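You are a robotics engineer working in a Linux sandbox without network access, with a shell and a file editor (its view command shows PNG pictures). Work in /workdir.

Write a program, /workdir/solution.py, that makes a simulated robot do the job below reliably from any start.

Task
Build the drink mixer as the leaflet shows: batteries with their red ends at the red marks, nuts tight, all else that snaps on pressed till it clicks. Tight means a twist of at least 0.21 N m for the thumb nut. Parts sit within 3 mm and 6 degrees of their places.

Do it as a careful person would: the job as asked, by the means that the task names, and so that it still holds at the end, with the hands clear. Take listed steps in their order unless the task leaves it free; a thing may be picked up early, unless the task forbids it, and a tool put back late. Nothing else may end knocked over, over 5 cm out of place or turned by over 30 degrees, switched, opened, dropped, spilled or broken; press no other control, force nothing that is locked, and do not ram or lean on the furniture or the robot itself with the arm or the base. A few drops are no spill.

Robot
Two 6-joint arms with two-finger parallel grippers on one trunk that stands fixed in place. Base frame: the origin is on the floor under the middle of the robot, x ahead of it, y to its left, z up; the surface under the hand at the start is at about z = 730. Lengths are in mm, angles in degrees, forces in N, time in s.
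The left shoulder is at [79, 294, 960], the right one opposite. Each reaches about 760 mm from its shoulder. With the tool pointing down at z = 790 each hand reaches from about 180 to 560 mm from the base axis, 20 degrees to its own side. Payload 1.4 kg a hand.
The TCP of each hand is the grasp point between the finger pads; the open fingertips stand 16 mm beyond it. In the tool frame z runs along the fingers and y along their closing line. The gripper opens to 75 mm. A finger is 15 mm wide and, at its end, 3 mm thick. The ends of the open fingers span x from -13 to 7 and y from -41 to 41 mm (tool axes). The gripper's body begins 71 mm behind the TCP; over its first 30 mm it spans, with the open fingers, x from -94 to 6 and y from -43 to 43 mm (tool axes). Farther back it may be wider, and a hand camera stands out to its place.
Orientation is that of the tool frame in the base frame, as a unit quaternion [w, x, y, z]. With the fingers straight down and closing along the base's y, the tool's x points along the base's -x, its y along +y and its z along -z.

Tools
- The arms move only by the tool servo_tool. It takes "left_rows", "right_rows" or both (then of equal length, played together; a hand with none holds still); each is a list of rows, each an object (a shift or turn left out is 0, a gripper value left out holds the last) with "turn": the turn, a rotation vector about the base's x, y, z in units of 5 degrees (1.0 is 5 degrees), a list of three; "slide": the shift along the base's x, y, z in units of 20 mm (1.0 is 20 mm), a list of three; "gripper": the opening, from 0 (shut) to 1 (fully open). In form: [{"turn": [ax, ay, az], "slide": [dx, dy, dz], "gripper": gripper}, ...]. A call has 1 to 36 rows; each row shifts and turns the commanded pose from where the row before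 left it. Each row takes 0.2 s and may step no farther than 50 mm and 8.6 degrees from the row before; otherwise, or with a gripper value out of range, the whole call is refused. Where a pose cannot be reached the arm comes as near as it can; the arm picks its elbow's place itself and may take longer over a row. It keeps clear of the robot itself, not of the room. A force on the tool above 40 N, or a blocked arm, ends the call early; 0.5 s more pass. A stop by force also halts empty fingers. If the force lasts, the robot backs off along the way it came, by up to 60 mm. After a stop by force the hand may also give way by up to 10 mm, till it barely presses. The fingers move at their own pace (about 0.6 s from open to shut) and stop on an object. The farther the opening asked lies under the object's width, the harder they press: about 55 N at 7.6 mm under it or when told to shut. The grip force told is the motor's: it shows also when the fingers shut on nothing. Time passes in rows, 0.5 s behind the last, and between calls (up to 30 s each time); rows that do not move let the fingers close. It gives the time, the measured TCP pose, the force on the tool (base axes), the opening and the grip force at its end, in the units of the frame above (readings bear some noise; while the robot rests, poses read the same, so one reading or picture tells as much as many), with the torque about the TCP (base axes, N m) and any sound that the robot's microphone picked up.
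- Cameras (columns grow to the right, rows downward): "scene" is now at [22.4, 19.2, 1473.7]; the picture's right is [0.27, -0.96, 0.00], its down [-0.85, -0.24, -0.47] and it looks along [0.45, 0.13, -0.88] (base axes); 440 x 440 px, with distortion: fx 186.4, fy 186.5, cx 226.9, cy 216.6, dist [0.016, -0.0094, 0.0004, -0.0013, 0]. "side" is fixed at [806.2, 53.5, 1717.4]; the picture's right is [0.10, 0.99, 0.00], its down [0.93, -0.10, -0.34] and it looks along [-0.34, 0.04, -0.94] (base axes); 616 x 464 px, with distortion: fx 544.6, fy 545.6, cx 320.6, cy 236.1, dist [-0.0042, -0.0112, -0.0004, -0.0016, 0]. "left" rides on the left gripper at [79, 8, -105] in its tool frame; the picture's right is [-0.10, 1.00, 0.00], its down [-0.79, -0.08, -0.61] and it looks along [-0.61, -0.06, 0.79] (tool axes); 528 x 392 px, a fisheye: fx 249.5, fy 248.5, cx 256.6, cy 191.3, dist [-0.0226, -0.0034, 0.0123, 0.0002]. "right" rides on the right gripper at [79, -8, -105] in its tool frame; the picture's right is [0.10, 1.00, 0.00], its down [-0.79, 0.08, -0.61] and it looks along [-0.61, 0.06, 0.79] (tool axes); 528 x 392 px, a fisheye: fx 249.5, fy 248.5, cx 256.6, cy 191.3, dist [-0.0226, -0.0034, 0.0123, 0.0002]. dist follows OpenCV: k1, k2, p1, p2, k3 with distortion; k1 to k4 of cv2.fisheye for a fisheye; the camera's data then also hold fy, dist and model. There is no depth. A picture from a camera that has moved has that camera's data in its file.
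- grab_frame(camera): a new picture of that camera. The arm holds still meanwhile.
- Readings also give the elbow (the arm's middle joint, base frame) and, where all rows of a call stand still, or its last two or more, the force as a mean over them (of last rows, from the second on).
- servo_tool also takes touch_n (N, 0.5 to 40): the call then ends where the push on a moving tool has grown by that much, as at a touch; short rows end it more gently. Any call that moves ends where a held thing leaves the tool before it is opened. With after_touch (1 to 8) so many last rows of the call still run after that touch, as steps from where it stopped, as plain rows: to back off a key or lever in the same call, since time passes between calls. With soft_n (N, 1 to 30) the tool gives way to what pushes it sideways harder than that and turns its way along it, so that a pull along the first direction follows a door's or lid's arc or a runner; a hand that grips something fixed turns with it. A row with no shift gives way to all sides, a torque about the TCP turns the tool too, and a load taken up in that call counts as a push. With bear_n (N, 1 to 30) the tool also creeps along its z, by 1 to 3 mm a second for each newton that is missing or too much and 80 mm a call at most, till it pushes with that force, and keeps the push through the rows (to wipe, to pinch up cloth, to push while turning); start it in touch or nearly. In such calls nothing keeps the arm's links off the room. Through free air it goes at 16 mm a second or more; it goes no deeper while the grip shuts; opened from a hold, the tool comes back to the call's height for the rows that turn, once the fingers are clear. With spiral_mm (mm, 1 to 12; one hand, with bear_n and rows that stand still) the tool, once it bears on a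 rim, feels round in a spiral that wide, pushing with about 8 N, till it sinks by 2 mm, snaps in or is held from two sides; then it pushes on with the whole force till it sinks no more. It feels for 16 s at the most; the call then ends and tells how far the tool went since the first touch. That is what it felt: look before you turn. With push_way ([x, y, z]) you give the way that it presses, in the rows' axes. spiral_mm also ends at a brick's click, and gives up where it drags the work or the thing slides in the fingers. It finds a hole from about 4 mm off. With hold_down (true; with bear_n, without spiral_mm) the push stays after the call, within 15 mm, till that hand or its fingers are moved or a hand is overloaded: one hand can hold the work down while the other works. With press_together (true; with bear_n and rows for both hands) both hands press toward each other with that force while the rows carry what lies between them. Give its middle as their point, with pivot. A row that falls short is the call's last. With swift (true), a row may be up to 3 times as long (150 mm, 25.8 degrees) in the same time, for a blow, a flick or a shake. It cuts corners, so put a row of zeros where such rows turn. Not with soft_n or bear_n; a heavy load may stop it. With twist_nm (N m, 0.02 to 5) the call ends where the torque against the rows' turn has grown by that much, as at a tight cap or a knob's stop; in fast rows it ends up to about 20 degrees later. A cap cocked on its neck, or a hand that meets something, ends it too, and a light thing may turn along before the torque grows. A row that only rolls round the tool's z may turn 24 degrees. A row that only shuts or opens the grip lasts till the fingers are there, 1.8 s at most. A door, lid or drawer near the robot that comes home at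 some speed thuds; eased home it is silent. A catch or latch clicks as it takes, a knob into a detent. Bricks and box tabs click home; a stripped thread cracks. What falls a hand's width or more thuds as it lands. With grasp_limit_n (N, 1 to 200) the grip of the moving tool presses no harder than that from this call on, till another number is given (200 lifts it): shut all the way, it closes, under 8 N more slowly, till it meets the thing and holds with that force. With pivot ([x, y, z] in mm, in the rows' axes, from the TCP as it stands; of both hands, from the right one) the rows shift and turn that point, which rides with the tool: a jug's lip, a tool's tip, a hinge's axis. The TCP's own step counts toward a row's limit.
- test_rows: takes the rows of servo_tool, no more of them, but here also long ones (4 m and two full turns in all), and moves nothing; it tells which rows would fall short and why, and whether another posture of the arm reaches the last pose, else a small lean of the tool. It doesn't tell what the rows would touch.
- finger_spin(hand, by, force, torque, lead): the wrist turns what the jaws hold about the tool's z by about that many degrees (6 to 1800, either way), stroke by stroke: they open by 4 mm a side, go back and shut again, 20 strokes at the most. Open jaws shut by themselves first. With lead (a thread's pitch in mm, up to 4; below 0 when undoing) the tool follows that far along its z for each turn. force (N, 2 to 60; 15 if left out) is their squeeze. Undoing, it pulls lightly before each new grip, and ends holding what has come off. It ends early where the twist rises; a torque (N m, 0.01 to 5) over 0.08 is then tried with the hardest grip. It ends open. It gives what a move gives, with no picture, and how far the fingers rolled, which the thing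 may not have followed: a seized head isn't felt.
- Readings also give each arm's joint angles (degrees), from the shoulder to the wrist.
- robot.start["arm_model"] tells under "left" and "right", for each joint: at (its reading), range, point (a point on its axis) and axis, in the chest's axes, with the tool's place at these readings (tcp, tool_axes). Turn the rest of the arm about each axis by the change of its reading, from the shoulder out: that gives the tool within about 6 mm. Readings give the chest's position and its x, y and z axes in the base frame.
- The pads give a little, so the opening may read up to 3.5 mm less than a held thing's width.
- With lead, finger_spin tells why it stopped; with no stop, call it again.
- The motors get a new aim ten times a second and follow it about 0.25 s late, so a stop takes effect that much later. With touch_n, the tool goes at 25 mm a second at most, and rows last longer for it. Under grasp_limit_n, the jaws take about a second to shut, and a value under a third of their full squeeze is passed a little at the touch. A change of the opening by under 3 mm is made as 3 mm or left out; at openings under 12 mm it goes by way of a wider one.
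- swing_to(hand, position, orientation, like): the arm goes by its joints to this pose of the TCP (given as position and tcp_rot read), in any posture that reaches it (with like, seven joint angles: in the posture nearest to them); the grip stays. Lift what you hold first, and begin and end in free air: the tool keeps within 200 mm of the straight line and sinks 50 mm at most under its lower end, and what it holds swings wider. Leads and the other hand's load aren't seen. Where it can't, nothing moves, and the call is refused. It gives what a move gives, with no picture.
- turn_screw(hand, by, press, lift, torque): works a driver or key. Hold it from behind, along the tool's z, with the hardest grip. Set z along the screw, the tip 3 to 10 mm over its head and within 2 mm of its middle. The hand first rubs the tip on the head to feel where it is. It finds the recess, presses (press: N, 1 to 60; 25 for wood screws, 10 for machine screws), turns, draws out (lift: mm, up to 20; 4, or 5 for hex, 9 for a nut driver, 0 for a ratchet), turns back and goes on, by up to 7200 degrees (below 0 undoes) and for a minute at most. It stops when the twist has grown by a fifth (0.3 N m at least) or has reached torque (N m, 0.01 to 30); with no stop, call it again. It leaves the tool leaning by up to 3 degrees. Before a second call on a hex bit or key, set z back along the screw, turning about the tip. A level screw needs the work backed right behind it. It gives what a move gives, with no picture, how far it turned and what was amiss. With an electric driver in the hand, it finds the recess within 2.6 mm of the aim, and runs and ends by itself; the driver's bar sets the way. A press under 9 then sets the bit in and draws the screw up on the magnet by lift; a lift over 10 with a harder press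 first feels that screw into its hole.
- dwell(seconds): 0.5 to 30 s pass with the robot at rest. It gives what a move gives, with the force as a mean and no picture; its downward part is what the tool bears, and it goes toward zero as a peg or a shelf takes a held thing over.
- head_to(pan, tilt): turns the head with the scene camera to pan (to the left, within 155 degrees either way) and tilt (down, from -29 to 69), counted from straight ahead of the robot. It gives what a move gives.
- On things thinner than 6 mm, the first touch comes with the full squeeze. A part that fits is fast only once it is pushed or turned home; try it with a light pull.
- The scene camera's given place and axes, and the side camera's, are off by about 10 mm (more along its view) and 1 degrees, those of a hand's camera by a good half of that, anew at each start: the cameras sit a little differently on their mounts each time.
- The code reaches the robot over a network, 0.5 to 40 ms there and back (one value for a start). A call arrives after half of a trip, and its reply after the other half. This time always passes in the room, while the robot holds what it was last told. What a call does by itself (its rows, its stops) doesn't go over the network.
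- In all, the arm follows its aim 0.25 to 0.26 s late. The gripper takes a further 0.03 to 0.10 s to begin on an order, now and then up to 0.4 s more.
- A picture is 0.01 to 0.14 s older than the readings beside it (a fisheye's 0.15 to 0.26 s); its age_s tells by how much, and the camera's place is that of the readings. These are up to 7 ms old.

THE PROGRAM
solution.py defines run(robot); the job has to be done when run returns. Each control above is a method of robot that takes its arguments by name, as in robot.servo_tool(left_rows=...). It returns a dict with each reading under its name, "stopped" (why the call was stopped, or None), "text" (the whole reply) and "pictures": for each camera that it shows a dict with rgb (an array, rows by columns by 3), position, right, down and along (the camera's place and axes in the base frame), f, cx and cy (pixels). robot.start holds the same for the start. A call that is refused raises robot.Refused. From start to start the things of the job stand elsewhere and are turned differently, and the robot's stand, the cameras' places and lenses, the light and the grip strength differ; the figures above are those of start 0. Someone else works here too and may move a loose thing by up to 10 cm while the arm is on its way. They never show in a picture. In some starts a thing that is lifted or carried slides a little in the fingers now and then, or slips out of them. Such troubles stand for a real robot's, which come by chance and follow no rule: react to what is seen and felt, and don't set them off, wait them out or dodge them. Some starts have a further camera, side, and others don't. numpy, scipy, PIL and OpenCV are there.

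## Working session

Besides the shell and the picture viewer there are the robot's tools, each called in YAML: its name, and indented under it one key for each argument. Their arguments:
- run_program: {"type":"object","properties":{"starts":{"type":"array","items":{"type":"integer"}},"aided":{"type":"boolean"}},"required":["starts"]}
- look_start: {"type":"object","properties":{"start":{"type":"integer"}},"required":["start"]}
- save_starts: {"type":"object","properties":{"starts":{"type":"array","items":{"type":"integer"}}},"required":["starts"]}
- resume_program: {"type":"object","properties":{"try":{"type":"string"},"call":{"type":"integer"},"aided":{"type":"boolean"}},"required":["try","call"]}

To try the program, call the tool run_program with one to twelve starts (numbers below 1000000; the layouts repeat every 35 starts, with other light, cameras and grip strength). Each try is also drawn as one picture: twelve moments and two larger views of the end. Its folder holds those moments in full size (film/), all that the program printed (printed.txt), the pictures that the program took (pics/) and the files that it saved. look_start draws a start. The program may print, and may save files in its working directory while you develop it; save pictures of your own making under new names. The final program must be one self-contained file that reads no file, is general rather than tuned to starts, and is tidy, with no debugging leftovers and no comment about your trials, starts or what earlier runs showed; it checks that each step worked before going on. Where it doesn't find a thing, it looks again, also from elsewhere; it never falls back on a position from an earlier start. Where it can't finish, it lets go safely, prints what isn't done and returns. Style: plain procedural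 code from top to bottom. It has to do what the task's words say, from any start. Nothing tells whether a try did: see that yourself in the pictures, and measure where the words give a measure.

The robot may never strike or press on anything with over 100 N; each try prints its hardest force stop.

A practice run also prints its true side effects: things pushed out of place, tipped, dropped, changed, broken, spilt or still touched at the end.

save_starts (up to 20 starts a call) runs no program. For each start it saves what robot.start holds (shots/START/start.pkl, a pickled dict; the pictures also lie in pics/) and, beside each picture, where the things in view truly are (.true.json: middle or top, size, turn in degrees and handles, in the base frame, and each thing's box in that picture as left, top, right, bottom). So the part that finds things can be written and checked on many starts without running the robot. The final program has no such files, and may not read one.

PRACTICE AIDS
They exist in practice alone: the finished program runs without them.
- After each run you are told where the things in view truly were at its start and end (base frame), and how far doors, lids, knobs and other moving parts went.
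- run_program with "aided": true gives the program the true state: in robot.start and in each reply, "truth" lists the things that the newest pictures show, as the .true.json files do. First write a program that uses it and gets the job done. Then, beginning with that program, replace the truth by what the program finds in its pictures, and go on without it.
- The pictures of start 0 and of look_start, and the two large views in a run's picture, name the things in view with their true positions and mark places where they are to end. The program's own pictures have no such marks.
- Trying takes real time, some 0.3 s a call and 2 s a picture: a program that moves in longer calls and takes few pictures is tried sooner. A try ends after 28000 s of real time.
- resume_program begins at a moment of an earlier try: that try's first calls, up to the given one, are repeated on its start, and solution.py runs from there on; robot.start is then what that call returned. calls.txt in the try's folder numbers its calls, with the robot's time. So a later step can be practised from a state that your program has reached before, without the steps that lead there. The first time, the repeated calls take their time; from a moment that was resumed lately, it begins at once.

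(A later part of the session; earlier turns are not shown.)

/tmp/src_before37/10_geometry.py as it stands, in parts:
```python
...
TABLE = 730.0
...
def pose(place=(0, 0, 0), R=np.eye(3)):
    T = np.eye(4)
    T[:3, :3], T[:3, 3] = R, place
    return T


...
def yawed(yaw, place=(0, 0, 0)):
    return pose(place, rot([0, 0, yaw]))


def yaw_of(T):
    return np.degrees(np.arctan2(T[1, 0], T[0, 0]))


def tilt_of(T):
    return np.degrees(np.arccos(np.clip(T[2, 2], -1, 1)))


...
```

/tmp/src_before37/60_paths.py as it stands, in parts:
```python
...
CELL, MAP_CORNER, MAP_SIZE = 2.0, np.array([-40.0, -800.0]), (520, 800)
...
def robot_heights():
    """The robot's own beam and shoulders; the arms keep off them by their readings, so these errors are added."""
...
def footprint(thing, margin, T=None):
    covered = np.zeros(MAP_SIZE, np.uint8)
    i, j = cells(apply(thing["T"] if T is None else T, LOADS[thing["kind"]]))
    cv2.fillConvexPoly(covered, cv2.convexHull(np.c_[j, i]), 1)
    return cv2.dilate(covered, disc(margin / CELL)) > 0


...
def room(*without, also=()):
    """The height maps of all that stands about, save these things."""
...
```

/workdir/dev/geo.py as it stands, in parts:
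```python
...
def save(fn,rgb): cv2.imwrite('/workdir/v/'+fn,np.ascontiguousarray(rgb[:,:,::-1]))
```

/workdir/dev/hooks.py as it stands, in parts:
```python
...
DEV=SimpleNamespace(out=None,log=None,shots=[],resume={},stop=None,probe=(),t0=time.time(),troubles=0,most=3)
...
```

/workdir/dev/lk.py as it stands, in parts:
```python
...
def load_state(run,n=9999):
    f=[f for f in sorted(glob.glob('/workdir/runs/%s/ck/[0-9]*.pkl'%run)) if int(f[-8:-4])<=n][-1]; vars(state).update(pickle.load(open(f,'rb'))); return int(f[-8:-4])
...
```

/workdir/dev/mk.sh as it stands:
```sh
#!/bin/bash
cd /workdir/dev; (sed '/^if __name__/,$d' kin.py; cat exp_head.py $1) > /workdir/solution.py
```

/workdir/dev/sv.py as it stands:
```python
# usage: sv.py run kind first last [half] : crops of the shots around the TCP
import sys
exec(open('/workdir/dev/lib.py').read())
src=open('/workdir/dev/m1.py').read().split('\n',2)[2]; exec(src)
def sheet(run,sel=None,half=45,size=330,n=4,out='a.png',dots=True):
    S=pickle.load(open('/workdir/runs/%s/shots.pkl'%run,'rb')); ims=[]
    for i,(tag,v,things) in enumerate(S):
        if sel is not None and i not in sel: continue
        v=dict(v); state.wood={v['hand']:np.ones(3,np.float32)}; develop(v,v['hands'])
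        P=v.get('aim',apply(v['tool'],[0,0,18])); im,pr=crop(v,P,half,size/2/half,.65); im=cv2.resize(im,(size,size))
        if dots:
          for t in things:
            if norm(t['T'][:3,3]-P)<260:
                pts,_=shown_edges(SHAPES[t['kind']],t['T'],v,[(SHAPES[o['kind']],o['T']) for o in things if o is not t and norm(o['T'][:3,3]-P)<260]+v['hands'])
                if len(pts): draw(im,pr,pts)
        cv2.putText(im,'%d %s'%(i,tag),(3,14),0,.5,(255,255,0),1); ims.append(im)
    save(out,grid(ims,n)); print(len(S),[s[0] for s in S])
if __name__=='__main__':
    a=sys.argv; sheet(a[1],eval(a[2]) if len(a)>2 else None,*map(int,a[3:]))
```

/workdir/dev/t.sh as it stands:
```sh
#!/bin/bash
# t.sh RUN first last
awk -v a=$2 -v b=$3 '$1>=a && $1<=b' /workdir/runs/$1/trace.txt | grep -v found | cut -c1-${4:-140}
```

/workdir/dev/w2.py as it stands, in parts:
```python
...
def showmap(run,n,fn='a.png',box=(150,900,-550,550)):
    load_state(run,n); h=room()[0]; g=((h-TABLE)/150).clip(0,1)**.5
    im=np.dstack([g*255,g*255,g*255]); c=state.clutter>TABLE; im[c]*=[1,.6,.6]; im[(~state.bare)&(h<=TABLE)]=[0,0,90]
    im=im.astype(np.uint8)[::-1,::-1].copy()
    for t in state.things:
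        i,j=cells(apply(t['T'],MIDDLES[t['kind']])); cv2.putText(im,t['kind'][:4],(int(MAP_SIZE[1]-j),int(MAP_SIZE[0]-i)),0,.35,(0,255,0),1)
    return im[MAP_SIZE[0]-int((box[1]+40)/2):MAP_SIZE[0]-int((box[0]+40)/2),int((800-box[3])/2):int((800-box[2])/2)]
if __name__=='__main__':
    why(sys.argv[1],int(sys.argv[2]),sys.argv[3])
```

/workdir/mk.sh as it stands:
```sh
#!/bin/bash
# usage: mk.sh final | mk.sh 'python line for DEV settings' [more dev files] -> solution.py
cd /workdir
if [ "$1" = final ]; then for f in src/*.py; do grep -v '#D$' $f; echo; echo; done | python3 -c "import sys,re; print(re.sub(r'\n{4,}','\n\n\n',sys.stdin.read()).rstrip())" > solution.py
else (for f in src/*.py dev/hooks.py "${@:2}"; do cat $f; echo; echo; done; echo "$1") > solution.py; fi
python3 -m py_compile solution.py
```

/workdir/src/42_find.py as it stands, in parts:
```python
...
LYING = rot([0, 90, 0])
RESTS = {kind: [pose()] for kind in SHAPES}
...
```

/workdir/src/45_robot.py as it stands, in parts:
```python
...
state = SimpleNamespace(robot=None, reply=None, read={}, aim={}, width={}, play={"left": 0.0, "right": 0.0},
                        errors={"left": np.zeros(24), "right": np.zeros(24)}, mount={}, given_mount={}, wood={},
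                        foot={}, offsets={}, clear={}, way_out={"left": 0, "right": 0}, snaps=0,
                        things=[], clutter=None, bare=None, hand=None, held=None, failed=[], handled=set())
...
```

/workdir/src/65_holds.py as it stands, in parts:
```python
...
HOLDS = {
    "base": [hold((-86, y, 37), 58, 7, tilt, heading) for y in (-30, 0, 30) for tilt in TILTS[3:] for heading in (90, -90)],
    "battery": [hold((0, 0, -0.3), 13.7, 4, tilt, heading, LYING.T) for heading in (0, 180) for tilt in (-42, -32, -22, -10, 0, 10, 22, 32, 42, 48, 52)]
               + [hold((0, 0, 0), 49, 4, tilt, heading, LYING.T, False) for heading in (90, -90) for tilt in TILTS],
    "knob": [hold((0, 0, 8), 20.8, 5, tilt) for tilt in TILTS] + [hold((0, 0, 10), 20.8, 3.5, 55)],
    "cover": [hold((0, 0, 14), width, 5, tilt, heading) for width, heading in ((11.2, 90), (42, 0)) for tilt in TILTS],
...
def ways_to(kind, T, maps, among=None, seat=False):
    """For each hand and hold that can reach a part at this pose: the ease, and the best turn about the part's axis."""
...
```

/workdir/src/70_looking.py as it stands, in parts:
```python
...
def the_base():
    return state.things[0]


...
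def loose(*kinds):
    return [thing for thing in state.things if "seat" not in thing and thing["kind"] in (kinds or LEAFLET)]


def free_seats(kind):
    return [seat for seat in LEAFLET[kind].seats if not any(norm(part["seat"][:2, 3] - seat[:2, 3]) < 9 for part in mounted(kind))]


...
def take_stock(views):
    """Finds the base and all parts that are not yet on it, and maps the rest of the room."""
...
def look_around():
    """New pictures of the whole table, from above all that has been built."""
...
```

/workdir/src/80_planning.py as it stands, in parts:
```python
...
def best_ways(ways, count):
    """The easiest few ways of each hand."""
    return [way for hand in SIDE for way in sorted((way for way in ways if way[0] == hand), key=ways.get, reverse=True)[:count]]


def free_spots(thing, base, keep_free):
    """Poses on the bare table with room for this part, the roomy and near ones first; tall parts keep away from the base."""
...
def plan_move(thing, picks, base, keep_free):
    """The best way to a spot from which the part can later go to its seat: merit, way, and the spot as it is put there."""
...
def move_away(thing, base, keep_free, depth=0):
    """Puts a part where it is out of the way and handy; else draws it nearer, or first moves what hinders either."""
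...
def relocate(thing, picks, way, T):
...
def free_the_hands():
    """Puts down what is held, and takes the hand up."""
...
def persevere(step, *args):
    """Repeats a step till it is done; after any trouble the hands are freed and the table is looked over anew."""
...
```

```bash
cd /workdir && cat > dev/ly.py <<'E'
# ly.py kinds : for lying parts, how many moves till they can be seated
exec(open('/workdir/dev/lk.py').read().split("if __name__")[0])
trace=lambda *a:None
load_state('038_start194',779); base=the_base(); state.things=[base]; state.clutter=robot_heights().clip(TABLE); state.failed=[]
print(base['T'][:2,3],yaw_of(base['T']))
for kind in sys.argv[1].split(','):
  for place in ((330,-230),(520,250)):
    o=[]
    for yaw in range(-90,90 if kind=='sleeve' else 270,45):
        t={'kind':kind,'T':yawed(yaw+7,[*place,TABLE])@RESTS[kind][-1]}; state.things=[base,t]; s='%d:'%yaw
        for k in range(3):
            maps=room(t); picks=ways_to(kind,t['T'],maps)
            if not picks: s+='X'; break
            j=max([min(picks[w][0],e[0]) for seat in free_seats(kind) for w,e in ways_to(kind,base['T']@seat,maps,list(picks),True).items()],default=None)
            if j is not None: s+='J%d'%j; break
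            sc,way,T=plan_move(t,picks,base['T'],np.zeros(MAP_SIZE,bool))
            if way is None: s+='N'; break
            s+='%s(%d,%d)'%('u' if tilt_of(T)<45 else 'l',HOLDS[kind][way[1]]['tilt'],sc); t['T']=T
        o.append(s)
    print(kind,place,*o,flush=True)
E
(timeout 550 python3 dev/ly.py sleeve,knob,beaker > /tmp/l1.txt 2>&1 &  timeout 550 python3 dev/ly.py motor,cap,whisk > /tmp/l2.txt 2>&1; wait); cat /tmp/l1.txt /tmp/l2.txt
```

```text
[479.2   97.64] 65.61047721578566
sleeve (330, -230) -90:u(63,45)J31 -45:u(63,45)J31 0:u(63,44)J31 45:u(63,45)J31
sleeve (520, 250) -90:X -45:X 0:X 45:X
knob (330, -230) -90:u(52,39)J27 -45:u(52,39)J27 0:u(52,37)J27 45:u(52,39)J27 90:u(52,39)J27 135:u(55,32)J27 180:X 225:X
knob (520, 250) -90:X -45:X 0:X 45:X 90:u(52,39)J27 135:X 180:X 225:X
beaker (330, -230) -90:J7 -45:J7 0:J7 45:J25 90:J7 135:J7 180:J12 225:J7
beaker (520, 250) -90:X -45:X 0:X 45:J25 90:J25 135:u(40,43)J41 180:X 225:X
[479.2   97.64] 65.61047721578566
motor (330, -230) -90:u(52,55)J40 -45:u(52,55)J40 0:u(57,54)J40 45:u(52,55)J40 90:u(52,55)J40 135:u(57,54)J40 180:X 225:u(57,42)J40
motor (520, 250) -90:X -45:X 0:X 45:X 90:u(52,55)J40 135:X 180:X 225:X
cap (330, -230) -90:u(52,55)J40 -45:u(52,55)J40 0:u(52,50)J40 45:u(52,55)J40 90:u(52,55)J40 135:u(52,53)J40 180:l(61,-50)l(61,-47)l(61,-47) 225:u(57,43)J40
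cap (520, 250) -90:X -45:X 0:X 45:X 90:u(52,54)J40 135:X 180:X 225:X
whisk (330, -230) -90:J33 -45:J33 0:J31 45:J33 90:J33 135:J26 180:l(0,49)J33 225:J32
whisk (520, 250) -90:X -45:X 0:l(0,46)J34 45:l(0,47)J34 90:J34 135:l(0,47)J34 180:l(0,46)J34 225:X
```

```bash
cd /workdir && cat > dev/x2.py <<'E'
LAY={'211':('sleeve','knob','cap'),'212':('beaker','motor'),'214':('sleeve','beaker','knob')}
def lay(kind):
    t=loose(kind)[0]
    if tilt_of(t['T'])>45 or DEV.n.get(kind,0)>1: return True
    DEV.n[kind]=DEV.n.get(kind,0)+1
    maps=room(t); picks=ways_to(kind,t['T'],maps); picks={w:e for w,e in picks.items() if HOLDS[kind][w[1]]['tilt']>45}
    T0=t['T']; t['T']=pose(T0[:3,3],LYING); spots=[T for T in free_spots(t,the_base()['T'],footprint(the_base(),60)) if tilt_of(T)>45]; t['T']=T0
    for T in spots[:120] if picks else []:
        puts={w:e for w,e in ways_to(kind,T,maps,best_ways(picks,4)).items() if e[0]>10 and picks[w][0]>5}
        if puts:
            w=max(puts,key=puts.get); trace('LAY',kind); relocate(t,picks,w,T@yawed(puts[w][1])); t['moves']=0; return True
    move_away(t,the_base()['T'],np.zeros(MAP_SIZE,bool)); t['moves']=0; return False
_build=build
def build():
    kinds=LAY.get(os.getcwd().split('start')[-1].split('/')[0]); trace('CWD',os.getcwd(),kinds)
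    if kinds:
        DEV.n={}; persevere(place_base)
        for k in kinds: persevere(lay,k)
        free_the_hands(); take_stock(look_around()); trace('LAID',[(t['kind'],int(tilt_of(t['T']))) for t in loose(*kinds)])
    _build()
E
./mk.sh "DEV.most=9" dev/x2.py
```

```text
(no output)
```

run_program:
  starts: [211,212,214,216,222,229,232,237,238]

```text
start 211: the program ran to its end; ended at 2800 s after 2178 calls; force stops 0; side effects: none; picture: runs/039_start211/film.png
truly, at the start (base frame, mm): mixer base middle [507.0, -32.0, 815.0], turned -91.0 degrees; drip dish middle [597.0, 276.0, 736.0], turned -105.0 degrees; steel beaker middle [584.0, 176.0, 775.0], turned -86.0 degrees; motor bridge middle [345.0, -202.0, 736.0], turned 89.0 degrees; post sleeve middle [425.0, -347.0, 795.0], turned -90.0 degrees; buffer ring middle [515.0, -216.0, 734.0], turned -10.0 degrees; post sleeve middle [475.0, -347.0, 795.0], turned -90.0 degrees; buffer ring middle [379.0, -102.0, 734.0], turned 131.0 degrees; whisk middle [571.0, -279.0, 786.0], turned 15.0 degrees; mixer battery middle [328.0, 243.0, 737.0], turned 154.0 degrees; mixer battery middle [424.0, 251.0, 737.0], turned 178.0 degrees; mixer battery middle [367.0, 311.0, 737.0], turned -175.0 degrees; mixer battery middle [294.0, 166.0, 737.0], turned 106.0 degrees; thumb nut middle [225.0, -261.0, 737.0], turned 112.0 degrees; thumb nut middle [456.0, -287.0, 737.0], turned -65.0 degrees; battery cover middle [287.0, 37.0, 740.0], turned 26.0 degrees
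truly, at the end (base frame, mm): mixer base middle [476.0, -28.0, 815.0], turned -77.0 degrees; drip dish middle [488.0, -76.0, 760.0], turned -121.0 degrees; steel beaker middle [488.0, -75.0, 804.0], turned -41.0 degrees; motor bridge middle [488.0, -77.0, 874.0], turned 103.0 degrees; post sleeve middle [475.0, -24.0, 811.0], turned -23.0 degrees; buffer ring middle [476.0, -24.0, 884.0], turned 17.0 degrees; post sleeve middle [500.0, -129.0, 811.0], turned 26.0 degrees; buffer ring middle [501.0, -129.0, 884.0], turned 157.0 degrees; whisk middle [488.0, -77.0, 836.0], turned 27.0 degrees; mixer battery middle [470.0, 59.0, 761.0], turned -77.0 degrees; mixer battery middle [416.0, 46.0, 761.0], turned -76.0 degrees; mixer battery middle [498.0, 65.0, 761.0], turned -77.0 degrees; mixer battery middle [443.0, 53.0, 761.0], turned -77.0 degrees; thumb nut middle [475.0, -24.0, 896.0], turned 42.0 degrees; thumb nut middle [500.0, -129.0, 896.0], turned 166.0 degrees; battery cover middle [457.0, 56.0, 778.0], turned 103.0 degrees
The mixer is built.

start 212: the program ran to its end; ended at 1758 s after 1172 calls; force stops 0; side effects: mx beaker on the floor; picture: runs/039_start212/film.png
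truly, at the start (base frame, mm): mixer base middle [496.0, -7.0, 815.0], turned -86.0 degrees; drip dish middle [569.0, 269.0, 736.0], turned 79.0 degrees; steel beaker middle [557.0, 173.0, 775.0], turned -90.0 degrees; motor bridge middle [263.0, -169.0, 736.0], turned -170.0 degrees; post sleeve middle [425.0, -347.0, 795.0], turned -90.0 degrees; buffer ring middle [336.0, 77.0, 734.0], turned 124.0 degrees; post sleeve middle [475.0, -347.0, 795.0], turned -90.0 degrees; buffer ring middle [382.0, -53.0, 734.0], turned 85.0 degrees; whisk middle [394.0, -194.0, 786.0], turned -14.0 degrees; mixer battery middle [247.0, 225.0, 737.0], turned -126.0 degrees; mixer battery middle [214.0, 32.0, 737.0], turned 16.0 degrees; mixer battery middle [271.0, -33.0, 737.0], turned 19.0 degrees; mixer battery middle [297.0, 139.0, 737.0], turned -133.0 degrees; thumb nut middle [309.0, -357.0, 737.0], turned -34.0 degrees; thumb nut middle [558.0, -204.0, 737.0], turned -5.0 degrees; battery cover middle [424.0, 290.0, 740.0], turned -93.0 degrees
truly, at the end (base frame, mm): mixer base middle [496.0, -7.0, 815.0], turned -86.0 degrees; drip dish middle [500.0, -58.0, 760.0], turned 40.0 degrees; steel beaker middle [-70.0, -352.0, 27.0], turned 134.0 degrees; motor bridge middle [263.0, -169.0, 736.0], turned -170.0 degrees; post sleeve middle [425.0, -347.0, 795.0], turned -90.0 degrees; buffer ring middle [336.0, 77.0, 734.0], turned 124.0 degrees; post sleeve middle [475.0, -347.0, 795.0], turned -90.0 degrees; buffer ring middle [382.0, -53.0, 734.0], turned 85.0 degrees; whisk middle [394.0, -194.0, 786.0], turned -14.0 degrees; mixer battery middle [475.0, 77.0, 761.0], turned -86.0 degrees; mixer battery middle [448.0, 75.0, 761.0], turned -86.0 degrees; mixer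 battery middle [531.0, 81.0, 761.0], turned -86.0 degrees; mixer battery middle [503.0, 79.0, 761.0], turned -86.0 degrees; thumb nut middle [309.0, -357.0, 737.0], turned -33.0 degrees; thumb nut middle [558.0, -204.0, 737.0], turned -5.0 degrees; battery cover middle [489.0, 78.0, 778.0], turned -86.0 degrees
Trouble: the hand is held back
Trouble: the hand is held back
Trouble: the beaker slipped out of the fingers
Trouble: no beaker is to be seen
Trouble: no beaker is to be seen
Trouble: no beaker is to be seen
Trouble: no beaker is to be seen
Trouble: no beaker is to be seen
Trouble: no beaker is to be seen
Trouble: no beaker is to be seen
stopped for a look

start 214: the program crashed; ended at 522 s after 373 calls; force stops 0; side effects: none; picture: runs/039_start214/film.png
truly, at the start (base frame, mm): mixer base middle [590.0, 28.0, 815.0], turned -90.0 degrees; drip dish middle [780.0, 316.0, 736.0], turned 46.0 degrees; steel beaker middle [675.0, 221.0, 775.0], turned -98.0 degrees; motor bridge middle [531.0, -163.0, 736.0], turned 10.0 degrees; post sleeve middle [525.0, -297.0, 795.0], turned -90.0 degrees; buffer ring middle [420.0, -28.0, 734.0], turned -178.0 degrees; post sleeve middle [575.0, -297.0, 795.0], turned -90.0 degrees; buffer ring middle [415.0, -279.0, 734.0], turned 11.0 degrees; whisk middle [347.0, -207.0, 786.0], turned 167.0 degrees; mixer battery middle [381.0, 133.0, 737.0], turned -47.0 degrees; mixer battery middle [382.0, 259.0, 737.0], turned 164.0 degrees; mixer battery middle [468.0, -44.0, 737.0], turned 83.0 degrees; mixer battery middle [476.0, 169.0, 739.0], turned -117.0 degrees; thumb nut middle [306.0, -90.0, 737.0], turned 177.0 degrees; thumb nut middle [631.0, -208.0, 737.0], turned 4.0 degrees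; battery cover middle [567.0, 317.0, 740.0], turned 10.0 degrees
truly, at the end (base frame, mm): mixer base middle [467.0, -48.0, 815.0], turned -87.0 degrees; drip dish middle [780.0, 316.0, 736.0], turned 46.0 degrees; steel beaker middle [682.0, 157.0, 757.0], turned -165.0 degrees; motor bridge middle [335.0, -320.0, 736.0], turned 134.0 degrees; post sleeve middle [280.0, 236.0, 739.0], turned -1.0 degrees; buffer ring middle [311.0, 65.0, 734.0], turned -119.0 degrees; post sleeve middle [575.0, -297.0, 795.0], turned -90.0 degrees; buffer ring middle [415.0, -279.0, 734.0], turned 11.0 degrees; whisk middle [347.0, -207.0, 786.0], turned 167.0 degrees; mixer battery middle [381.0, 133.0, 737.0], turned -47.0 degrees; mixer battery middle [382.0, 259.0, 737.0], turned 164.0 degrees; mixer battery middle [277.0, 136.0, 737.0], turned 0.0 degrees; mixer battery middle [476.0, 169.0, 739.0], turned -117.0 degrees; thumb nut middle [306.0, -90.0, 737.0], turned 177.0 degrees; thumb nut middle [631.0, -208.0, 737.0], turned 4.0 degrees; battery cover middle [567.0, 317.0, 740.0], turned 10.0 degrees
Trouble: the beaker slipped out of the fingers
Traceback (most recent call last):
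  File "solution.py", line 2238, in run
    build()
    ~~~~~^^
  File "solution.py", line 2260, in build
    for k in kinds: persevere(lay,k)
                    ~~~~~~~~~^^^^^^^
  File "solution.py", line 2140, in persevere
    if step(*args):
       ~~~~^^^^^^^
  File "solution.py", line 2245, in lay
    t=loose(kind)[0]
      ~~~~~~~~~~~^^^
IndexError: list index out of range

start 216: the program ran to its end; ended at 2861 s after 2116 calls; force stops 0; side effects: none; picture: runs/039_start216/film.png
truly, at the start (base frame, mm): mixer base middle [555.0, -115.0, 815.0], turned -92.0 degrees; drip dish middle [621.0, 187.0, 736.0], turned -90.0 degrees; steel beaker middle [607.0, 75.0, 775.0], turned -32.0 degrees; motor bridge middle [477.0, -303.0, 736.0], turned 3.0 degrees; post sleeve middle [475.0, -447.0, 795.0], turned -90.0 degrees; buffer ring middle [442.0, -19.0, 734.0], turned 125.0 degrees; post sleeve middle [525.0, -447.0, 795.0], turned -90.0 degrees; buffer ring middle [428.0, -115.0, 734.0], turned 149.0 degrees; whisk middle [300.0, -211.0, 786.0], turned -71.0 degrees; mixer battery middle [272.0, 16.0, 737.0], turned 167.0 degrees; mixer battery middle [373.0, -81.0, 737.0], turned 106.0 degrees; mixer battery middle [709.0, 181.0, 737.0], turned -113.0 degrees; mixer battery middle [430.0, -208.0, 737.0], turned -104.0 degrees; thumb nut middle [284.0, -398.0, 737.0], turned 81.0 degrees; thumb nut middle [491.0, -364.0, 737.0], turned -97.0 degrees; battery cover middle [329.0, 161.0, 740.0], turned -94.0 degrees
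truly, at the end (base frame, mm): mixer base middle [416.0, -116.0, 815.0], turned -91.0 degrees; drip dish middle [416.0, -167.0, 760.0], turned -101.0 degrees; steel beaker middle [416.0, -166.0, 804.0], turned -93.0 degrees; motor bridge middle [416.0, -167.0, 874.0], turned 89.0 degrees; post sleeve middle [415.0, -220.0, 811.0], turned 58.0 degrees; buffer ring middle [416.0, -112.0, 884.0], turned -177.0 degrees; post sleeve middle [416.0, -112.0, 811.0], turned 29.0 degrees; buffer ring middle [415.0, -221.0, 884.0], turned 103.0 degrees; whisk middle [416.0, -167.0, 836.0], turned -87.0 degrees; mixer battery middle [431.0, -30.0, 761.0], turned -91.0 degrees; mixer battery middle [459.0, -31.0, 761.0], turned -91.0 degrees; mixer battery middle [403.0, -30.0, 761.0], turned -91.0 degrees; mixer battery middle [375.0, -30.0, 761.0], turned -91.0 degrees; thumb nut middle [415.0, -220.0, 896.0], turned -138.0 degrees; thumb nut middle [416.0, -112.0, 896.0], turned -32.0 degrees; battery cover middle [417.0, -30.0, 778.0], turned -91.0 degrees
Trouble: the battery is not where it was
Trouble: the hand is held back
The mixer is built.

start 222: the program ran to its end; ended at 2289 s after 1723 calls; force stops 0; side effects: none; picture: runs/039_start222/film.png
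truly, at the start (base frame, mm): mixer base middle [501.0, 24.0, 815.0], turned -91.0 degrees; drip dish middle [553.0, 336.0, 736.0], turned 3.0 degrees; steel beaker middle [550.0, 208.0, 775.0], turned 86.0 degrees; motor bridge middle [254.0, -52.0, 736.0], turned 91.0 degrees; post sleeve middle [425.0, -297.0, 795.0], turned -90.0 degrees; buffer ring middle [340.0, 160.0, 734.0], turned -64.0 degrees; post sleeve middle [475.0, -297.0, 795.0], turned -90.0 degrees; buffer ring middle [383.0, -175.0, 734.0], turned 179.0 degrees; whisk middle [671.0, -278.0, 786.0], turned 53.0 degrees; mixer battery middle [386.0, 238.0, 741.0], turned 96.0 degrees; mixer battery middle [242.0, 189.0, 737.0], turned 79.0 degrees; mixer battery middle [659.0, 313.0, 737.0], turned 120.0 degrees; mixer battery middle [347.0, 87.0, 737.0], turned 175.0 degrees; thumb nut middle [289.0, -219.0, 737.0], turned -117.0 degrees; thumb nut middle [342.0, -197.0, 737.0], turned 82.0 degrees; battery cover middle [438.0, 341.0, 740.0], turned -77.0 degrees
truly, at the end (base frame, mm): mixer base middle [474.0, -11.0, 815.0], turned -87.0 degrees; drip dish middle [478.0, -60.0, 760.0], turned -52.0 degrees; steel beaker middle [477.0, -61.0, 804.0], turned -1.0 degrees; motor bridge middle [477.0, -60.0, 874.0], turned -87.0 degrees; post sleeve middle [480.0, -114.0, 811.0], turned 5.0 degrees; buffer ring middle [479.0, -114.0, 884.0], turned 41.0 degrees; post sleeve middle [474.0, -7.0, 811.0], turned 22.0 degrees; buffer ring middle [475.0, -6.0, 884.0], turned -103.0 degrees; whisk middle [477.0, -61.0, 836.0], turned 130.0 degrees; mixer battery middle [456.0, 74.0, 761.0], turned -87.0 degrees; mixer battery middle [484.0, 76.0, 761.0], turned -88.0 degrees; mixer battery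 middle [512.0, 77.0, 761.0], turned -88.0 degrees; mixer battery middle [428.0, 73.0, 761.0], turned -87.0 degrees; thumb nut middle [480.0, -115.0, 896.0], turned -146.0 degrees; thumb nut middle [474.0, -7.0, 896.0], turned 150.0 degrees; battery cover middle [470.0, 75.0, 778.0], turned -87.0 degrees
The mixer is built.

start 229: the program ran to its end; ended at 2695 s after 1925 calls; force stops 0; side effects: none; picture: runs/039_start229/film.png
truly, at the start (base frame, mm): mixer base middle [536.0, 107.0, 815.0], turned 80.0 degrees; drip dish middle [697.0, 399.0, 736.0], turned -122.0 degrees; steel beaker middle [620.0, 308.0, 775.0], turned -82.0 degrees; motor bridge middle [641.0, -203.0, 736.0], turned 94.0 degrees; post sleeve middle [475.0, -197.0, 795.0], turned -90.0 degrees; buffer ring middle [387.0, 30.0, 734.0], turned 98.0 degrees; post sleeve middle [525.0, -197.0, 795.0], turned -90.0 degrees; buffer ring middle [387.0, 233.0, 734.0], turned 174.0 degrees; whisk middle [429.0, -190.0, 786.0], turned 174.0 degrees; mixer battery middle [430.0, 441.0, 737.0], turned -131.0 degrees; mixer battery middle [333.0, 180.0, 737.0], turned 40.0 degrees; mixer battery middle [501.0, 340.0, 741.0], turned -87.0 degrees; mixer battery middle [534.0, 313.0, 741.0], turned -91.0 degrees; thumb nut middle [448.0, -69.0, 737.0], turned 64.0 degrees; thumb nut middle [358.0, -92.0, 737.0], turned -60.0 degrees; battery cover middle [313.0, 393.0, 740.0], turned 101.0 degrees
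truly, at the end (base frame, mm): mixer base middle [472.0, 135.0, 815.0], turned 73.0 degrees; drip dish middle [486.0, 181.0, 760.0], turned -92.0 degrees; steel beaker middle [486.0, 181.0, 804.0], turned -11.0 degrees; motor bridge middle [487.0, 183.0, 874.0], turned 73.0 degrees; post sleeve middle [502.0, 235.0, 811.0], turned -48.0 degrees; buffer ring middle [502.0, 234.0, 884.0], turned -60.0 degrees; post sleeve middle [471.0, 131.0, 811.0], turned -138.0 degrees; buffer ring middle [471.0, 131.0, 884.0], turned -158.0 degrees; whisk middle [487.0, 183.0, 836.0], turned -68.0 degrees; mixer battery middle [407.0, 65.0, 761.0], turned 73.0 degrees; mixer battery middle [434.0, 57.0, 761.0], turned 74.0 degrees; mixer battery middle [461.0, 49.0, 761.0], turned 73.0 degrees; mixer battery middle [487.0, 40.0, 761.0], turned 73.0 degrees; thumb nut middle [502.0, 235.0, 896.0], turned -66.0 degrees; thumb nut middle [471.0, 131.0, 896.0], turned 173.0 degrees; battery cover middle [447.0, 53.0, 778.0], turned 73.0 degrees
Trouble: the sleeve does not go in
Trouble: the base is not where it was
The mixer is built.

start 232: the program ran to its end; ended at 2099 s after 1514 calls; force stops 0; side effects: none; picture: runs/039_start232/film.png
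truly, at the start (base frame, mm): mixer base middle [465.0, 139.0, 815.0], turned 179.0 degrees; drip dish middle [716.0, 363.0, 736.0], turned -14.0 degrees; steel beaker middle [624.0, 266.0, 775.0], turned 173.0 degrees; motor bridge middle [408.0, -57.0, 736.0], turned -86.0 degrees; post sleeve middle [475.0, -247.0, 795.0], turned -90.0 degrees; buffer ring middle [282.0, -13.0, 734.0], turned 100.0 degrees; post sleeve middle [525.0, -247.0, 795.0], turned -90.0 degrees; buffer ring middle [606.0, -116.0, 734.0], turned -125.0 degrees; whisk middle [479.0, -95.0, 786.0], turned -5.0 degrees; mixer battery middle [363.0, 403.0, 737.0], turned 117.0 degrees; mixer battery middle [352.0, 270.0, 737.0], turned -55.0 degrees; mixer battery middle [603.0, 14.0, 737.0], turned -22.0 degrees; mixer battery middle [533.0, 268.0, 741.0], turned -90.0 degrees; thumb nut middle [356.0, -302.0, 737.0], turned 74.0 degrees; thumb nut middle [513.0, -173.0, 737.0], turned 106.0 degrees; battery cover middle [485.0, 349.0, 740.0], turned -85.0 degrees
truly, at the end (base frame, mm): mixer base middle [352.0, 98.0, 815.0], turned 139.0 degrees; drip dish middle [314.0, 133.0, 760.0], turned -134.0 degrees; steel beaker middle [315.0, 132.0, 804.0], turned 132.0 degrees; motor bridge middle [315.0, 132.0, 874.0], turned -41.0 degrees; post sleeve middle [275.0, 167.0, 811.0], turned -42.0 degrees; buffer ring middle [274.0, 167.0, 884.0], turned -153.0 degrees; post sleeve middle [356.0, 96.0, 811.0], turned 2.0 degrees; buffer ring middle [356.0, 96.0, 884.0], turned -140.0 degrees; whisk middle [315.0, 132.0, 836.0], turned -46.0 degrees; mixer battery middle [389.0, 10.0, 761.0], turned 139.0 degrees; mixer battery middle [444.0, 73.0, 761.0], turned 138.0 degrees; mixer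 battery middle [426.0, 52.0, 761.0], turned 139.0 degrees; mixer battery middle [408.0, 31.0, 761.0], turned 139.0 degrees; thumb nut middle [355.0, 95.0, 896.0], turned 54.0 degrees; thumb nut middle [274.0, 167.0, 896.0], turned 116.0 degrees; battery cover middle [417.0, 41.0, 778.0], turned -41.0 degrees
The mixer is built.

start 237: the program ran to its end; ended at 2843 s after 1985 calls; force stops 0; side effects: none; picture: runs/039_start237/film.png
truly, at the start (base frame, mm): mixer base middle [540.0, 240.0, 815.0], turned -50.0 degrees; drip dish middle [404.0, 511.0, 736.0], turned -176.0 degrees; steel beaker middle [429.0, 404.0, 775.0], turned -49.0 degrees; motor bridge middle [569.0, -11.0, 736.0], turned 39.0 degrees; post sleeve middle [723.0, -51.0, 795.0], turned -45.0 degrees; buffer ring middle [461.0, 21.0, 734.0], turned 18.0 degrees; post sleeve middle [758.0, -16.0, 795.0], turned -45.0 degrees; buffer ring middle [393.0, 171.0, 734.0], turned -104.0 degrees; whisk middle [396.0, 65.0, 786.0], turned 73.0 degrees; mixer battery middle [357.0, 259.0, 740.0], turned 138.0 degrees; mixer battery middle [266.0, 242.0, 737.0], turned -115.0 degrees; mixer battery middle [455.0, 106.0, 737.0], turned 54.0 degrees; mixer battery middle [396.0, 358.0, 741.0], turned -48.0 degrees; thumb nut middle [440.0, -77.0, 737.0], turned -151.0 degrees; thumb nut middle [661.0, -45.0, 737.0], turned -84.0 degrees; battery cover middle [238.0, 349.0, 740.0], turned -48.0 degrees
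truly, at the end (base frame, mm): mixer base middle [476.0, 157.0, 815.0], turned -56.0 degrees; drip dish middle [503.0, 116.0, 760.0], turned 31.0 degrees; steel beaker middle [504.0, 117.0, 804.0], turned -166.0 degrees; motor bridge middle [504.0, 115.0, 874.0], turned 124.0 degrees; post sleeve middle [474.0, 160.0, 811.0], turned 25.0 degrees; buffer ring middle [534.0, 70.0, 884.0], turned -85.0 degrees; post sleeve middle [534.0, 71.0, 811.0], turned -119.0 degrees; buffer ring middle [474.0, 161.0, 884.0], turned -101.0 degrees; whisk middle [503.0, 115.0, 836.0], turned 120.0 degrees; mixer battery middle [462.0, 252.0, 761.0], turned -56.0 degrees; mixer battery middle [416.0, 220.0, 761.0], turned -55.0 degrees; mixer battery middle [439.0, 236.0, 761.0], turned -55.0 degrees; thumb nut middle [473.0, 160.0, 896.0], turned -140.0 degrees; thumb nut middle [534.0, 71.0, 896.0], turned -106.0 degrees; battery cover middle [427.0, 228.0, 778.0], turned -56.0 degrees; speed knob middle [420.0, 151.0, 763.0], turned 124.0 degrees
Trouble: the dish slipped out of the fingers
Trouble: the sleeve does not go in
The mixer is built.

start 238: the program ran to its end; ended at 3073 s after 2116 calls; force stops 0; side effects: none; picture: runs/039_start238/film.png
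truly, at the start (base frame, mm): mixer base middle [540.0, 28.0, 815.0], turned -90.0 degrees; drip dish middle [594.0, 324.0, 736.0], turned -179.0 degrees; steel beaker middle [638.0, 233.0, 775.0], turned 91.0 degrees; motor bridge middle [471.0, -151.0, 736.0], turned 1.0 degrees; post sleeve middle [475.0, -297.0, 795.0], turned -90.0 degrees; buffer ring middle [669.0, -134.0, 734.0], turned -20.0 degrees; post sleeve middle [525.0, -297.0, 795.0], turned -90.0 degrees; buffer ring middle [664.0, 144.0, 734.0], turned -67.0 degrees; whisk middle [645.0, -53.0, 743.0], turned -167.0 degrees; mixer battery middle [312.0, 302.0, 737.0], turned 95.0 degrees; mixer battery middle [426.0, 36.0, 737.0], turned 87.0 degrees; mixer battery middle [406.0, -86.0, 737.0], turned 32.0 degrees; mixer battery middle [395.0, 278.0, 737.0], turned 174.0 degrees; thumb nut middle [357.0, -171.0, 737.0], turned -2.0 degrees; thumb nut middle [558.0, -238.0, 737.0], turned -115.0 degrees; battery cover middle [283.0, 90.0, 740.0], turned -93.0 degrees
truly, at the end (base frame, mm): mixer base middle [445.0, 37.0, 815.0], turned -93.0 degrees; drip dish middle [444.0, -11.0, 760.0], turned 134.0 degrees; steel beaker middle [443.0, -11.0, 804.0], turned 45.0 degrees; motor bridge middle [444.0, -12.0, 874.0], turned 87.0 degrees; post sleeve middle [446.0, 41.0, 811.0], turned -42.0 degrees; buffer ring middle [441.0, -66.0, 884.0], turned 34.0 degrees; post sleeve middle [441.0, -66.0, 811.0], turned -6.0 degrees; buffer ring middle [445.0, 42.0, 884.0], turned -162.0 degrees; whisk middle [645.0, -53.0, 743.0], turned -167.0 degrees; mixer battery middle [435.0, 124.0, 761.0], turned -93.0 degrees; mixer battery middle [491.0, 121.0, 761.0], turned -93.0 degrees; mixer battery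 middle [463.0, 123.0, 761.0], turned -93.0 degrees; mixer battery middle [407.0, 125.0, 761.0], turned -93.0 degrees; thumb nut middle [440.0, -66.0, 896.0], turned -43.0 degrees; thumb nut middle [445.0, 41.0, 896.0], turned -97.0 degrees; battery cover middle [449.0, 123.0, 778.0], turned -93.0 degrees
Trouble: the sleeve slipped out of the fingers
Trouble: the sleeve is not where it was
Trouble: the hand is held back
Trouble: the whisk cannot be reached
Trouble: the whisk cannot be reached
Trouble: the whisk cannot be reached
Trouble: the whisk cannot be reached
Trouble: the whisk cannot be reached
Trouble: the whisk cannot be reached
Trouble: the whisk cannot be reached
stopped for a look
```

```bash
cd /workdir; grep -h "centre" runs/039*/trace.txt | tr '\n' ';'; echo; grep "TROUBLE" runs/039*/trace.txt | cut -c10-130 | awk '!s[$3$4$5$6$7 substr($1,1,8)]++'; dev/t.sh 039_start212 0 330 | grep -v "  fit\|CK"; dev/t.sh 039_start214 280 400; grep found runs/039_start214/trace.txt | tail -14
```

```text
922   centred [ 0.1 -0.9  2.2] [-0.3 -0.2  0.1] F[-0.3  0.6 -2. ];925   centre [-2.  -0.9  0. ];943   centre [-0.9  1.1  0. ];1165   centred [ 0.2 -0.1  3.2] [-0.1 -0.1 -0. ] F[1.3 0.3 1.3];1168   centre [ 0.6 -2.   0. ];1186   centre [0.5 0.2 0. ];604   centred [-0.4  0.6  3.4] [ 0.1 -0.1  0.1] F[-2.9  2.  -1.5];607   centre [2.2 1.8 0. ];623   centre [-0.3  0.8  0. ];601   centred [-0.1 -0.1  1.2] [-0.1  0.1 -0.1] F[ 3.1 -0.2 -0.1];604   centre [0.7 0.5 0. ];665   centred [-0.1 -0.5  2. ] [-0.   0.2  0.1] F[ 1.4  0.  -0.4];668   centre [-2.4  3.1  0. ];680   centre [0.2 1.3 0. ];731   centred [ 0.1 -0.   4.1] [0.  0.  0.1] F[ 0.3 -0.8 -0.7];734   centre [-0.3  1.   0. ];693   centred [ 0.5 -0.   3.5] [-0.  -0.2  0.1] F[-1.1  0.7  0.3];696   centre [-1.4  0.1  0. ];710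   centre [-1.3  0.5  0. ];
start212/trace.txt:673 TROUBLE the hand is held back @ fit_next relocate pick grasp settle
start212/trace.txt:805 TROUBLE the beaker slipped out of the fingers @ fit_next relocate set_down travel servo
start212/trace.txt:858 TROUBLE no beaker is to be seen @ fit_next
start214/trace.txt:317 TROUBLE the beaker slipped out of the fingers @ lay relocate pick back_out follow steer servo
start216/trace.txt:599 TROUBLE the battery is not where it was @ fit_next move_away relocate set_down refit
start216/trace.txt:953 TROUBLE the hand is held back @ fit_next mount <genexpr> insert settle
start229/trace.txt:796 TROUBLE the sleeve does not go in @ fit_next mount
start229/trace.txt:1640 TROUBLE the base is not where it was @ fit_next mount <genexpr> insert refit_base
start237/trace.txt:574 TROUBLE the dish slipped out of the fingers @ fit_next pick back_out follow steer servo
start237/trace.txt:855 TROUBLE the sleeve does not go in @ fit_next mount
start238/trace.txt:733 TROUBLE the sleeve slipped out of the fingers @ fit_next mount <genexpr> insert travel servo
start238/trace.txt:960 TROUBLE the sleeve is not where it was @ fit_next relocate pick grasp refit
start238/trace.txt:1606 TROUBLE the hand is held back @ fit_nuts tighten settle
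start238/trace.txt:1801 TROUBLE the whisk cannot be reached @ fit_next move_away
54 CWD /workdir/runs/039_start212 ('beaker', 'motor')
54 BASE [493.8   6.1] -85 strain 47 cost 47 False
54 LAY beaker
54 MOVE beaker [550.8 187.2] to [ 230. -235.] ('right', 15) tilt 75 ease 20
73   shut beaker [-0.1 -0.1 -0.2] [-0.1  0.2  0. ] w 57.5
74   in hand [ 0.4 -1.  -0.2] [-0.4 -0.5  0. ] m 0.26
76   in hand [ 0.3 -0.5 -0.9] [ 0.3 -0.1  0. ] m 0.22 0.23 0.15 0.13
81   in hand [-0.3  0.4 -4.3] [ 0.  -0.2 -0.6] m 0.27 0.30 0.29 0.23
90 LAY motor
90 MOVE motor [ 437.5 -248.3] to [ 279.1 -405.9] ('right', 12) tilt 57 ease 25
106   shut motor [-1.2 -0.2 -1. ] [ 0.1 -0.3 -0.2] w 38.6
107   in hand [-0.5 -0.4 -0.1] [-0.1  0.1  0. ] m 0.50
109   in hand [-0.5  0.1 -0.3] [ 0.   0.8 -0. ] m 0.52 0.30 0.34 0.25
114   in hand [-0.1  0.  -2.4] [-0. -3.  0.] m 0.69 0.66 0.45 0.33
180 LAID [('beaker', 88), ('motor', 89)]
180 BASE [493.7   5.9] -85 strain 47 cost 47 False
180 JOB battery [291.8 147.4] [-86.  14.] ('left', 6) tilt 22 0 0 merit 44
192   shut battery [-0.4  0.3  0.2] [-0.1 -0.1  0.2] w 12.7
193   in hand [1.5 0.  0.2] [-0.  -0.4 -0.6] m 0.40
195   in hand [-0.   0.2  0.2] [-0.  -0.4 -0.2] m 0.71 0.27 0.23 0.18
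198   in hand [-0.1 -0.   0. ] [ 0.   0.1 -0.1] m 0.55 0.32 0.17 0.13
198   base [-1.5 -2.6 -0.7] [-0.4  0.1 -0.4] m 0.55
201   in hand [-0.   0.1  0. ] [-0.  -0.1 -0.1] m 0.55 0.34 0.15 0.17
201   base [0.9 1.8 0.1] [-0.   0.1  0.2] m 0.49
213   touch (0, 0) -8.3 [-0.2  0.   8.2] [ 0.  -0.2 -0.2] F[-0.8  0.1  0.1]
217   down 5.0 [0.2 1.  5.1] [ 0.4 -0.2  0.1] F[-1.2 -0.3  3.6]
218    ! heard: snap
218   press 9 [498.1  99.1 771.7] [1.2, -1.1, 6.6]
223   base [0.3 0.1 0.5] [ 0.  -0.1 -0. ] m 0.50
223   SITS battery [ 0.8 -0.1  0.2] [-0.  -0.2 -1.8] m 0.61 0.60 c 0.56
223 MOVE battery [239.5 230.7] to [265. 175.] ('left', 24) tilt 20 ease 36
239   shut battery [-0.5  0.6 -0.5] [ 0.  -0.4 -0. ] w 49.3
240   in hand [ 0.1 -0.1  0. ] [-0.1 -0.   0.4] m 0.49
242   in hand [-0.1 -0.1 -0.3] [ 0.1  0.  -0.5] m 0.62 0.58 0.49 0.21
245   in hand [-0.   0.1  0.2] [ 0.  -0.  -0.2] m 0.67 0.63 0.55 0.27
257 JOB battery [263.3 175.3] [-86. -14.] ('left', 6) tilt 22 0 0 merit 44
270   shut battery [-0.5 -0.3  0.2] [-0.1  0.  -0. ] w 12.7
271   in hand [1.1 0.3 0.2] [ 0.   0.2 -1. ] m 0.40
273   in hand [-0.  -0.2  0.1] [-0.   0.1 -0.1] m 0.62 0.46 0.11 0.14
276   in hand [-0.  -0.2  0.1] [0.  0.1 0.2] m 0.49 0.32 0.16 0.20
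276   base [-0.   0.6 -1.1] [0.3 0.  0.2] m 0.50
284   in hand [-0.   0.4 -0. ] [-0.  -0.2 -0.3] m 0.49 0.21 0.16 0.23
284   base [-0. -1.  1.] [-0.  -0.1 -0.2] m 0.46
296   touch (0, 0) -8.5 [-0.1 -0.6  8. ] [-0.1  0.1  0. ] F[-0.1  0.3 -0.2]
301   down 3.5 [0.8 0.2 3.5] [ 0.3 -0.3 -0. ] F[ 1.2 -0.2  3.8]
302    ! heard: snap
302   press 9 [469.9  95.5 771.3] [1.1, -1.6, 8.1]
307   base [ 0.1  0.6 -0.2] [-0.   0.   0.1] m 0.45
307   SITS battery [ 0.6 -0.2  0.2] [-0.  -0.2 -1.4] m 0.54 0.54 c 0.58
307 MOVE battery [269.6 -26.2] to [300.   0.] ('right', 26) tilt 0 ease 38
330   shut battery [-0.2  1.5 -0.4] [-0.2  0.3 -0. ] w 49.1
283   in hand [-0.1  0.3  1.4] [-0.   0.4 -0.1] m 0.72 0.67 0.44 0.36
294   fit sleeve [ 0.4 -1.3  0.6] [ 0.  -0.   0.2] m 0.68 c 0.49 v 1
294 CK 401s cpu 62s
294 LAY beaker
294 MOVE beaker [663.1 231.8] to [325. 350.] ('left', 13) tilt 63 ease 32
298   fit beaker [-4.4  0.4 -0.3] [ 0.   0.  -0.1] m 0.62 c 0.87 v 1
306   fit beaker [ 0.6  0.4 -0.1] [ 0.2 -0.1 -0.3] m 0.61 c 0.00 v 2
313   fit beaker [-0.6  0.3  0.1] [-0. -0. -0.] m 0.56 c -0.17 v 3
315   shut beaker [ 1.3  0.5 -0.3] [-0.2  0.3  0. ] w 57.6
316   in hand [0.2 0.6 0.2] [ 0.4  0.  -0. ] m 0.47
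317    ! stopped in row 6 (left hand): the held thing left the tool; the commanded pose is now the measured one
317 TROUBLE the beaker slipped out of the fingers @ lay relocate pick back_out follow steer servo
373 CK 468s cpu 74s
373 END 468s cpu 74s
373 found base 0.54@458,-42,730
373 found tray 0.52@519,225,728
373 found cover 0.66@552,326,731
373 found bridge 0.71@331,-317,730 0.01@464,-92,868
373 found beaker 0.24@682,512,730 0.24@630,200,757
373 found sleeve 0.65@267,183,737 0.63@571,-290,739 0.00@465,-29,754
373 found cap 0.55@766,-280,730
373 found motor 0.48@265,-3,729 0.00@458,-93,879
373 found dish 0.62@767,328,730
373 found whisk 0.58@341,-203,730
373 found battery 0.67@368,265,737 0.63@265,139,736 0.61@370,138,736 0.55@464,175,736 0.09@435,38,759
373 found nut 0.65@626,-199,730 0.61@298,-87,730
373 found knob 0.59@683,0,729
373 found ring 0.73@410,-275,730 0.68@300,68,729 0.00@452,-42,881
```

```bash
cd /workdir && grep "MOVE\|RAKE\|BASE\|JOB\|TROUBLE" runs/039_start238/trace.txt | cut -c1-120 | head -50; python3 dev/w2.py 039_start238 60 whisk;  python3 dev/w2.py 039_start238 2100 whisk; python3 - <<'E'
import sys; sys.argv=['x']
exec(open('/workdir/dev/w2.py').read().split("if __name__=='__main__':\n    why")[0].replace("exec(open('/workdir/dev/lk.py').read().split(\"if __name__\")[0])","exec(open('/workdir/dev/lk.py').read().split('if __name__')[0])"))
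save('a.png',np.hstack([showmap('039_start238',60),showmap('039_start238',2100)]))
E
```

```text
54 BASE [543.8  13.4] -92 strain 125 cost 106 (array([423.8,  13.4]), -91)
54 MOVE cover [287.7  83.1] to [265.  70.] ('left', 3) tilt 10 ease 41
86 MOVE cap [329.7 -53.5] to [265. -70.] ('left', 4) tilt 0 ease 42
125 MOVE battery [406.  -96.3] to [ 265. -175.] ('left', 14) tilt 10 ease 36
167 MOVE battery [430.4  25.1] to [335. 210.] ('left', 39) tilt 10 ease 37
200 MOVE knob [437.5 125.6] to [230. 210.] ('left', 3) tilt 10 ease 38
261 JOB battery [ 264.4 -176.7] [-86.  14.] ('left', 6) tilt 22 0 0 merit 44
318 JOB battery [324.2 294.7] [-86. -14.] ('left', 6) tilt 22 0 0 merit 44
394 JOB battery [334.3 210.5] [-86.  42.] ('left', 6) tilt 22 0 0 merit 41
441 JOB battery [405.8 267.9] [-86. -42.] ('left', 15) tilt 0 0 0 merit 36
489 JOB knob [227.6 211.5] [-26. -50.] ('left', 2) tilt 20 0 300 merit 52
531 JOB cover [264.1  70.6] [-86.   0.] ('left', 4) tilt 0 0 0 merit 59
586 JOB dish [606.8 308.5] [50.  0.] ('left', 7) tilt 48 0 45 merit 42
639 JOB beaker [648.8 216. ] [50.  0.] ('left', 15) tilt 75 45 90 merit 36
711 JOB sleeve [ 468.4 -310.3] [104.   0.] ('right', 17) tilt 20 330 150 merit 46
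733 TROUBLE the sleeve slipped out of the fingers @ fit_next mount <genexpr> insert travel servo
786 JOB sleeve [ 518.5 -311.9] [104.   0.] ('right', 18) tilt 28 330 150 merit 45
914 MOVE bridge [ 468.9 -163.6] to [265.  70.] ('right', 45) tilt 10 ease 41
954 MOVE sleeve [ 355.8 -244.2] to [ 335. -280.] ('right', 27) tilt 81 ease 37
960 TROUBLE the sleeve is not where it was @ fit_next relocate pick grasp refit
1014 MOVE sleeve [ 354.5 -251.6] to [ 335. -280.] ('right', 29) tilt 72 ease 30
1053 JOB sleeve [ 339.1 -284.9] [-4.  0.] ('right', 18) tilt 28 60 165 merit 45
1109 JOB bridge [265.5  75.2] [50.  0.] ('right', 5) tilt 10 0 180 merit 52
1169 JOB ring [670.9 125. ] [-4.  0.] ('left', 9) tilt 42 345 345 merit 36
1216 JOB ring [ 668.3 -152.4] [104.   0.] ('right', 9) tilt 42 45 195 merit 36
1275 JOB nut [ 354.1 -179.9] [104.   0.] ('right', 4) tilt 0 300 15 merit 55
1484 JOB nut [ 553.3 -252.9] [-4.  0.] ('right', 2) tilt 20 105 240 merit 52
1606 TROUBLE the hand is held back @ fit_nuts tighten settle
1801 TROUBLE the whisk cannot be reached @ fit_next move_away
1855 TROUBLE the whisk cannot be reached @ fit_next move_away
1907 TROUBLE the whisk cannot be reached @ fit_next move_away
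1959 TROUBLE the whisk cannot be reached @ fit_next move_away
2011 TROUBLE the whisk cannot be reached @ fit_next move_away
2063 TROUBLE the whisk cannot be reached @ fit_next move_away
2116 TROUBLE the whisk cannot be reached @ fit_next move_away
039_start238 whisk [647. -71. 743.] axis [-0.2  1.   0. ] r [694, 629] | empty pick 35 ('r', 17, 0) rake None | bare pick 35 ('r', 17, 0) rake None | base pick -50 rake None | all pick -50 rake None
039_start238 whisk [647. -71. 744.] axis [-0.2  1.   0. ] r [694, 629] | empty pick 35 ('r', 17, 0) rake None | bare pick 35 ('r', 17, 0) rake None | base pick -50 rake None | all pick -50 rake None
```

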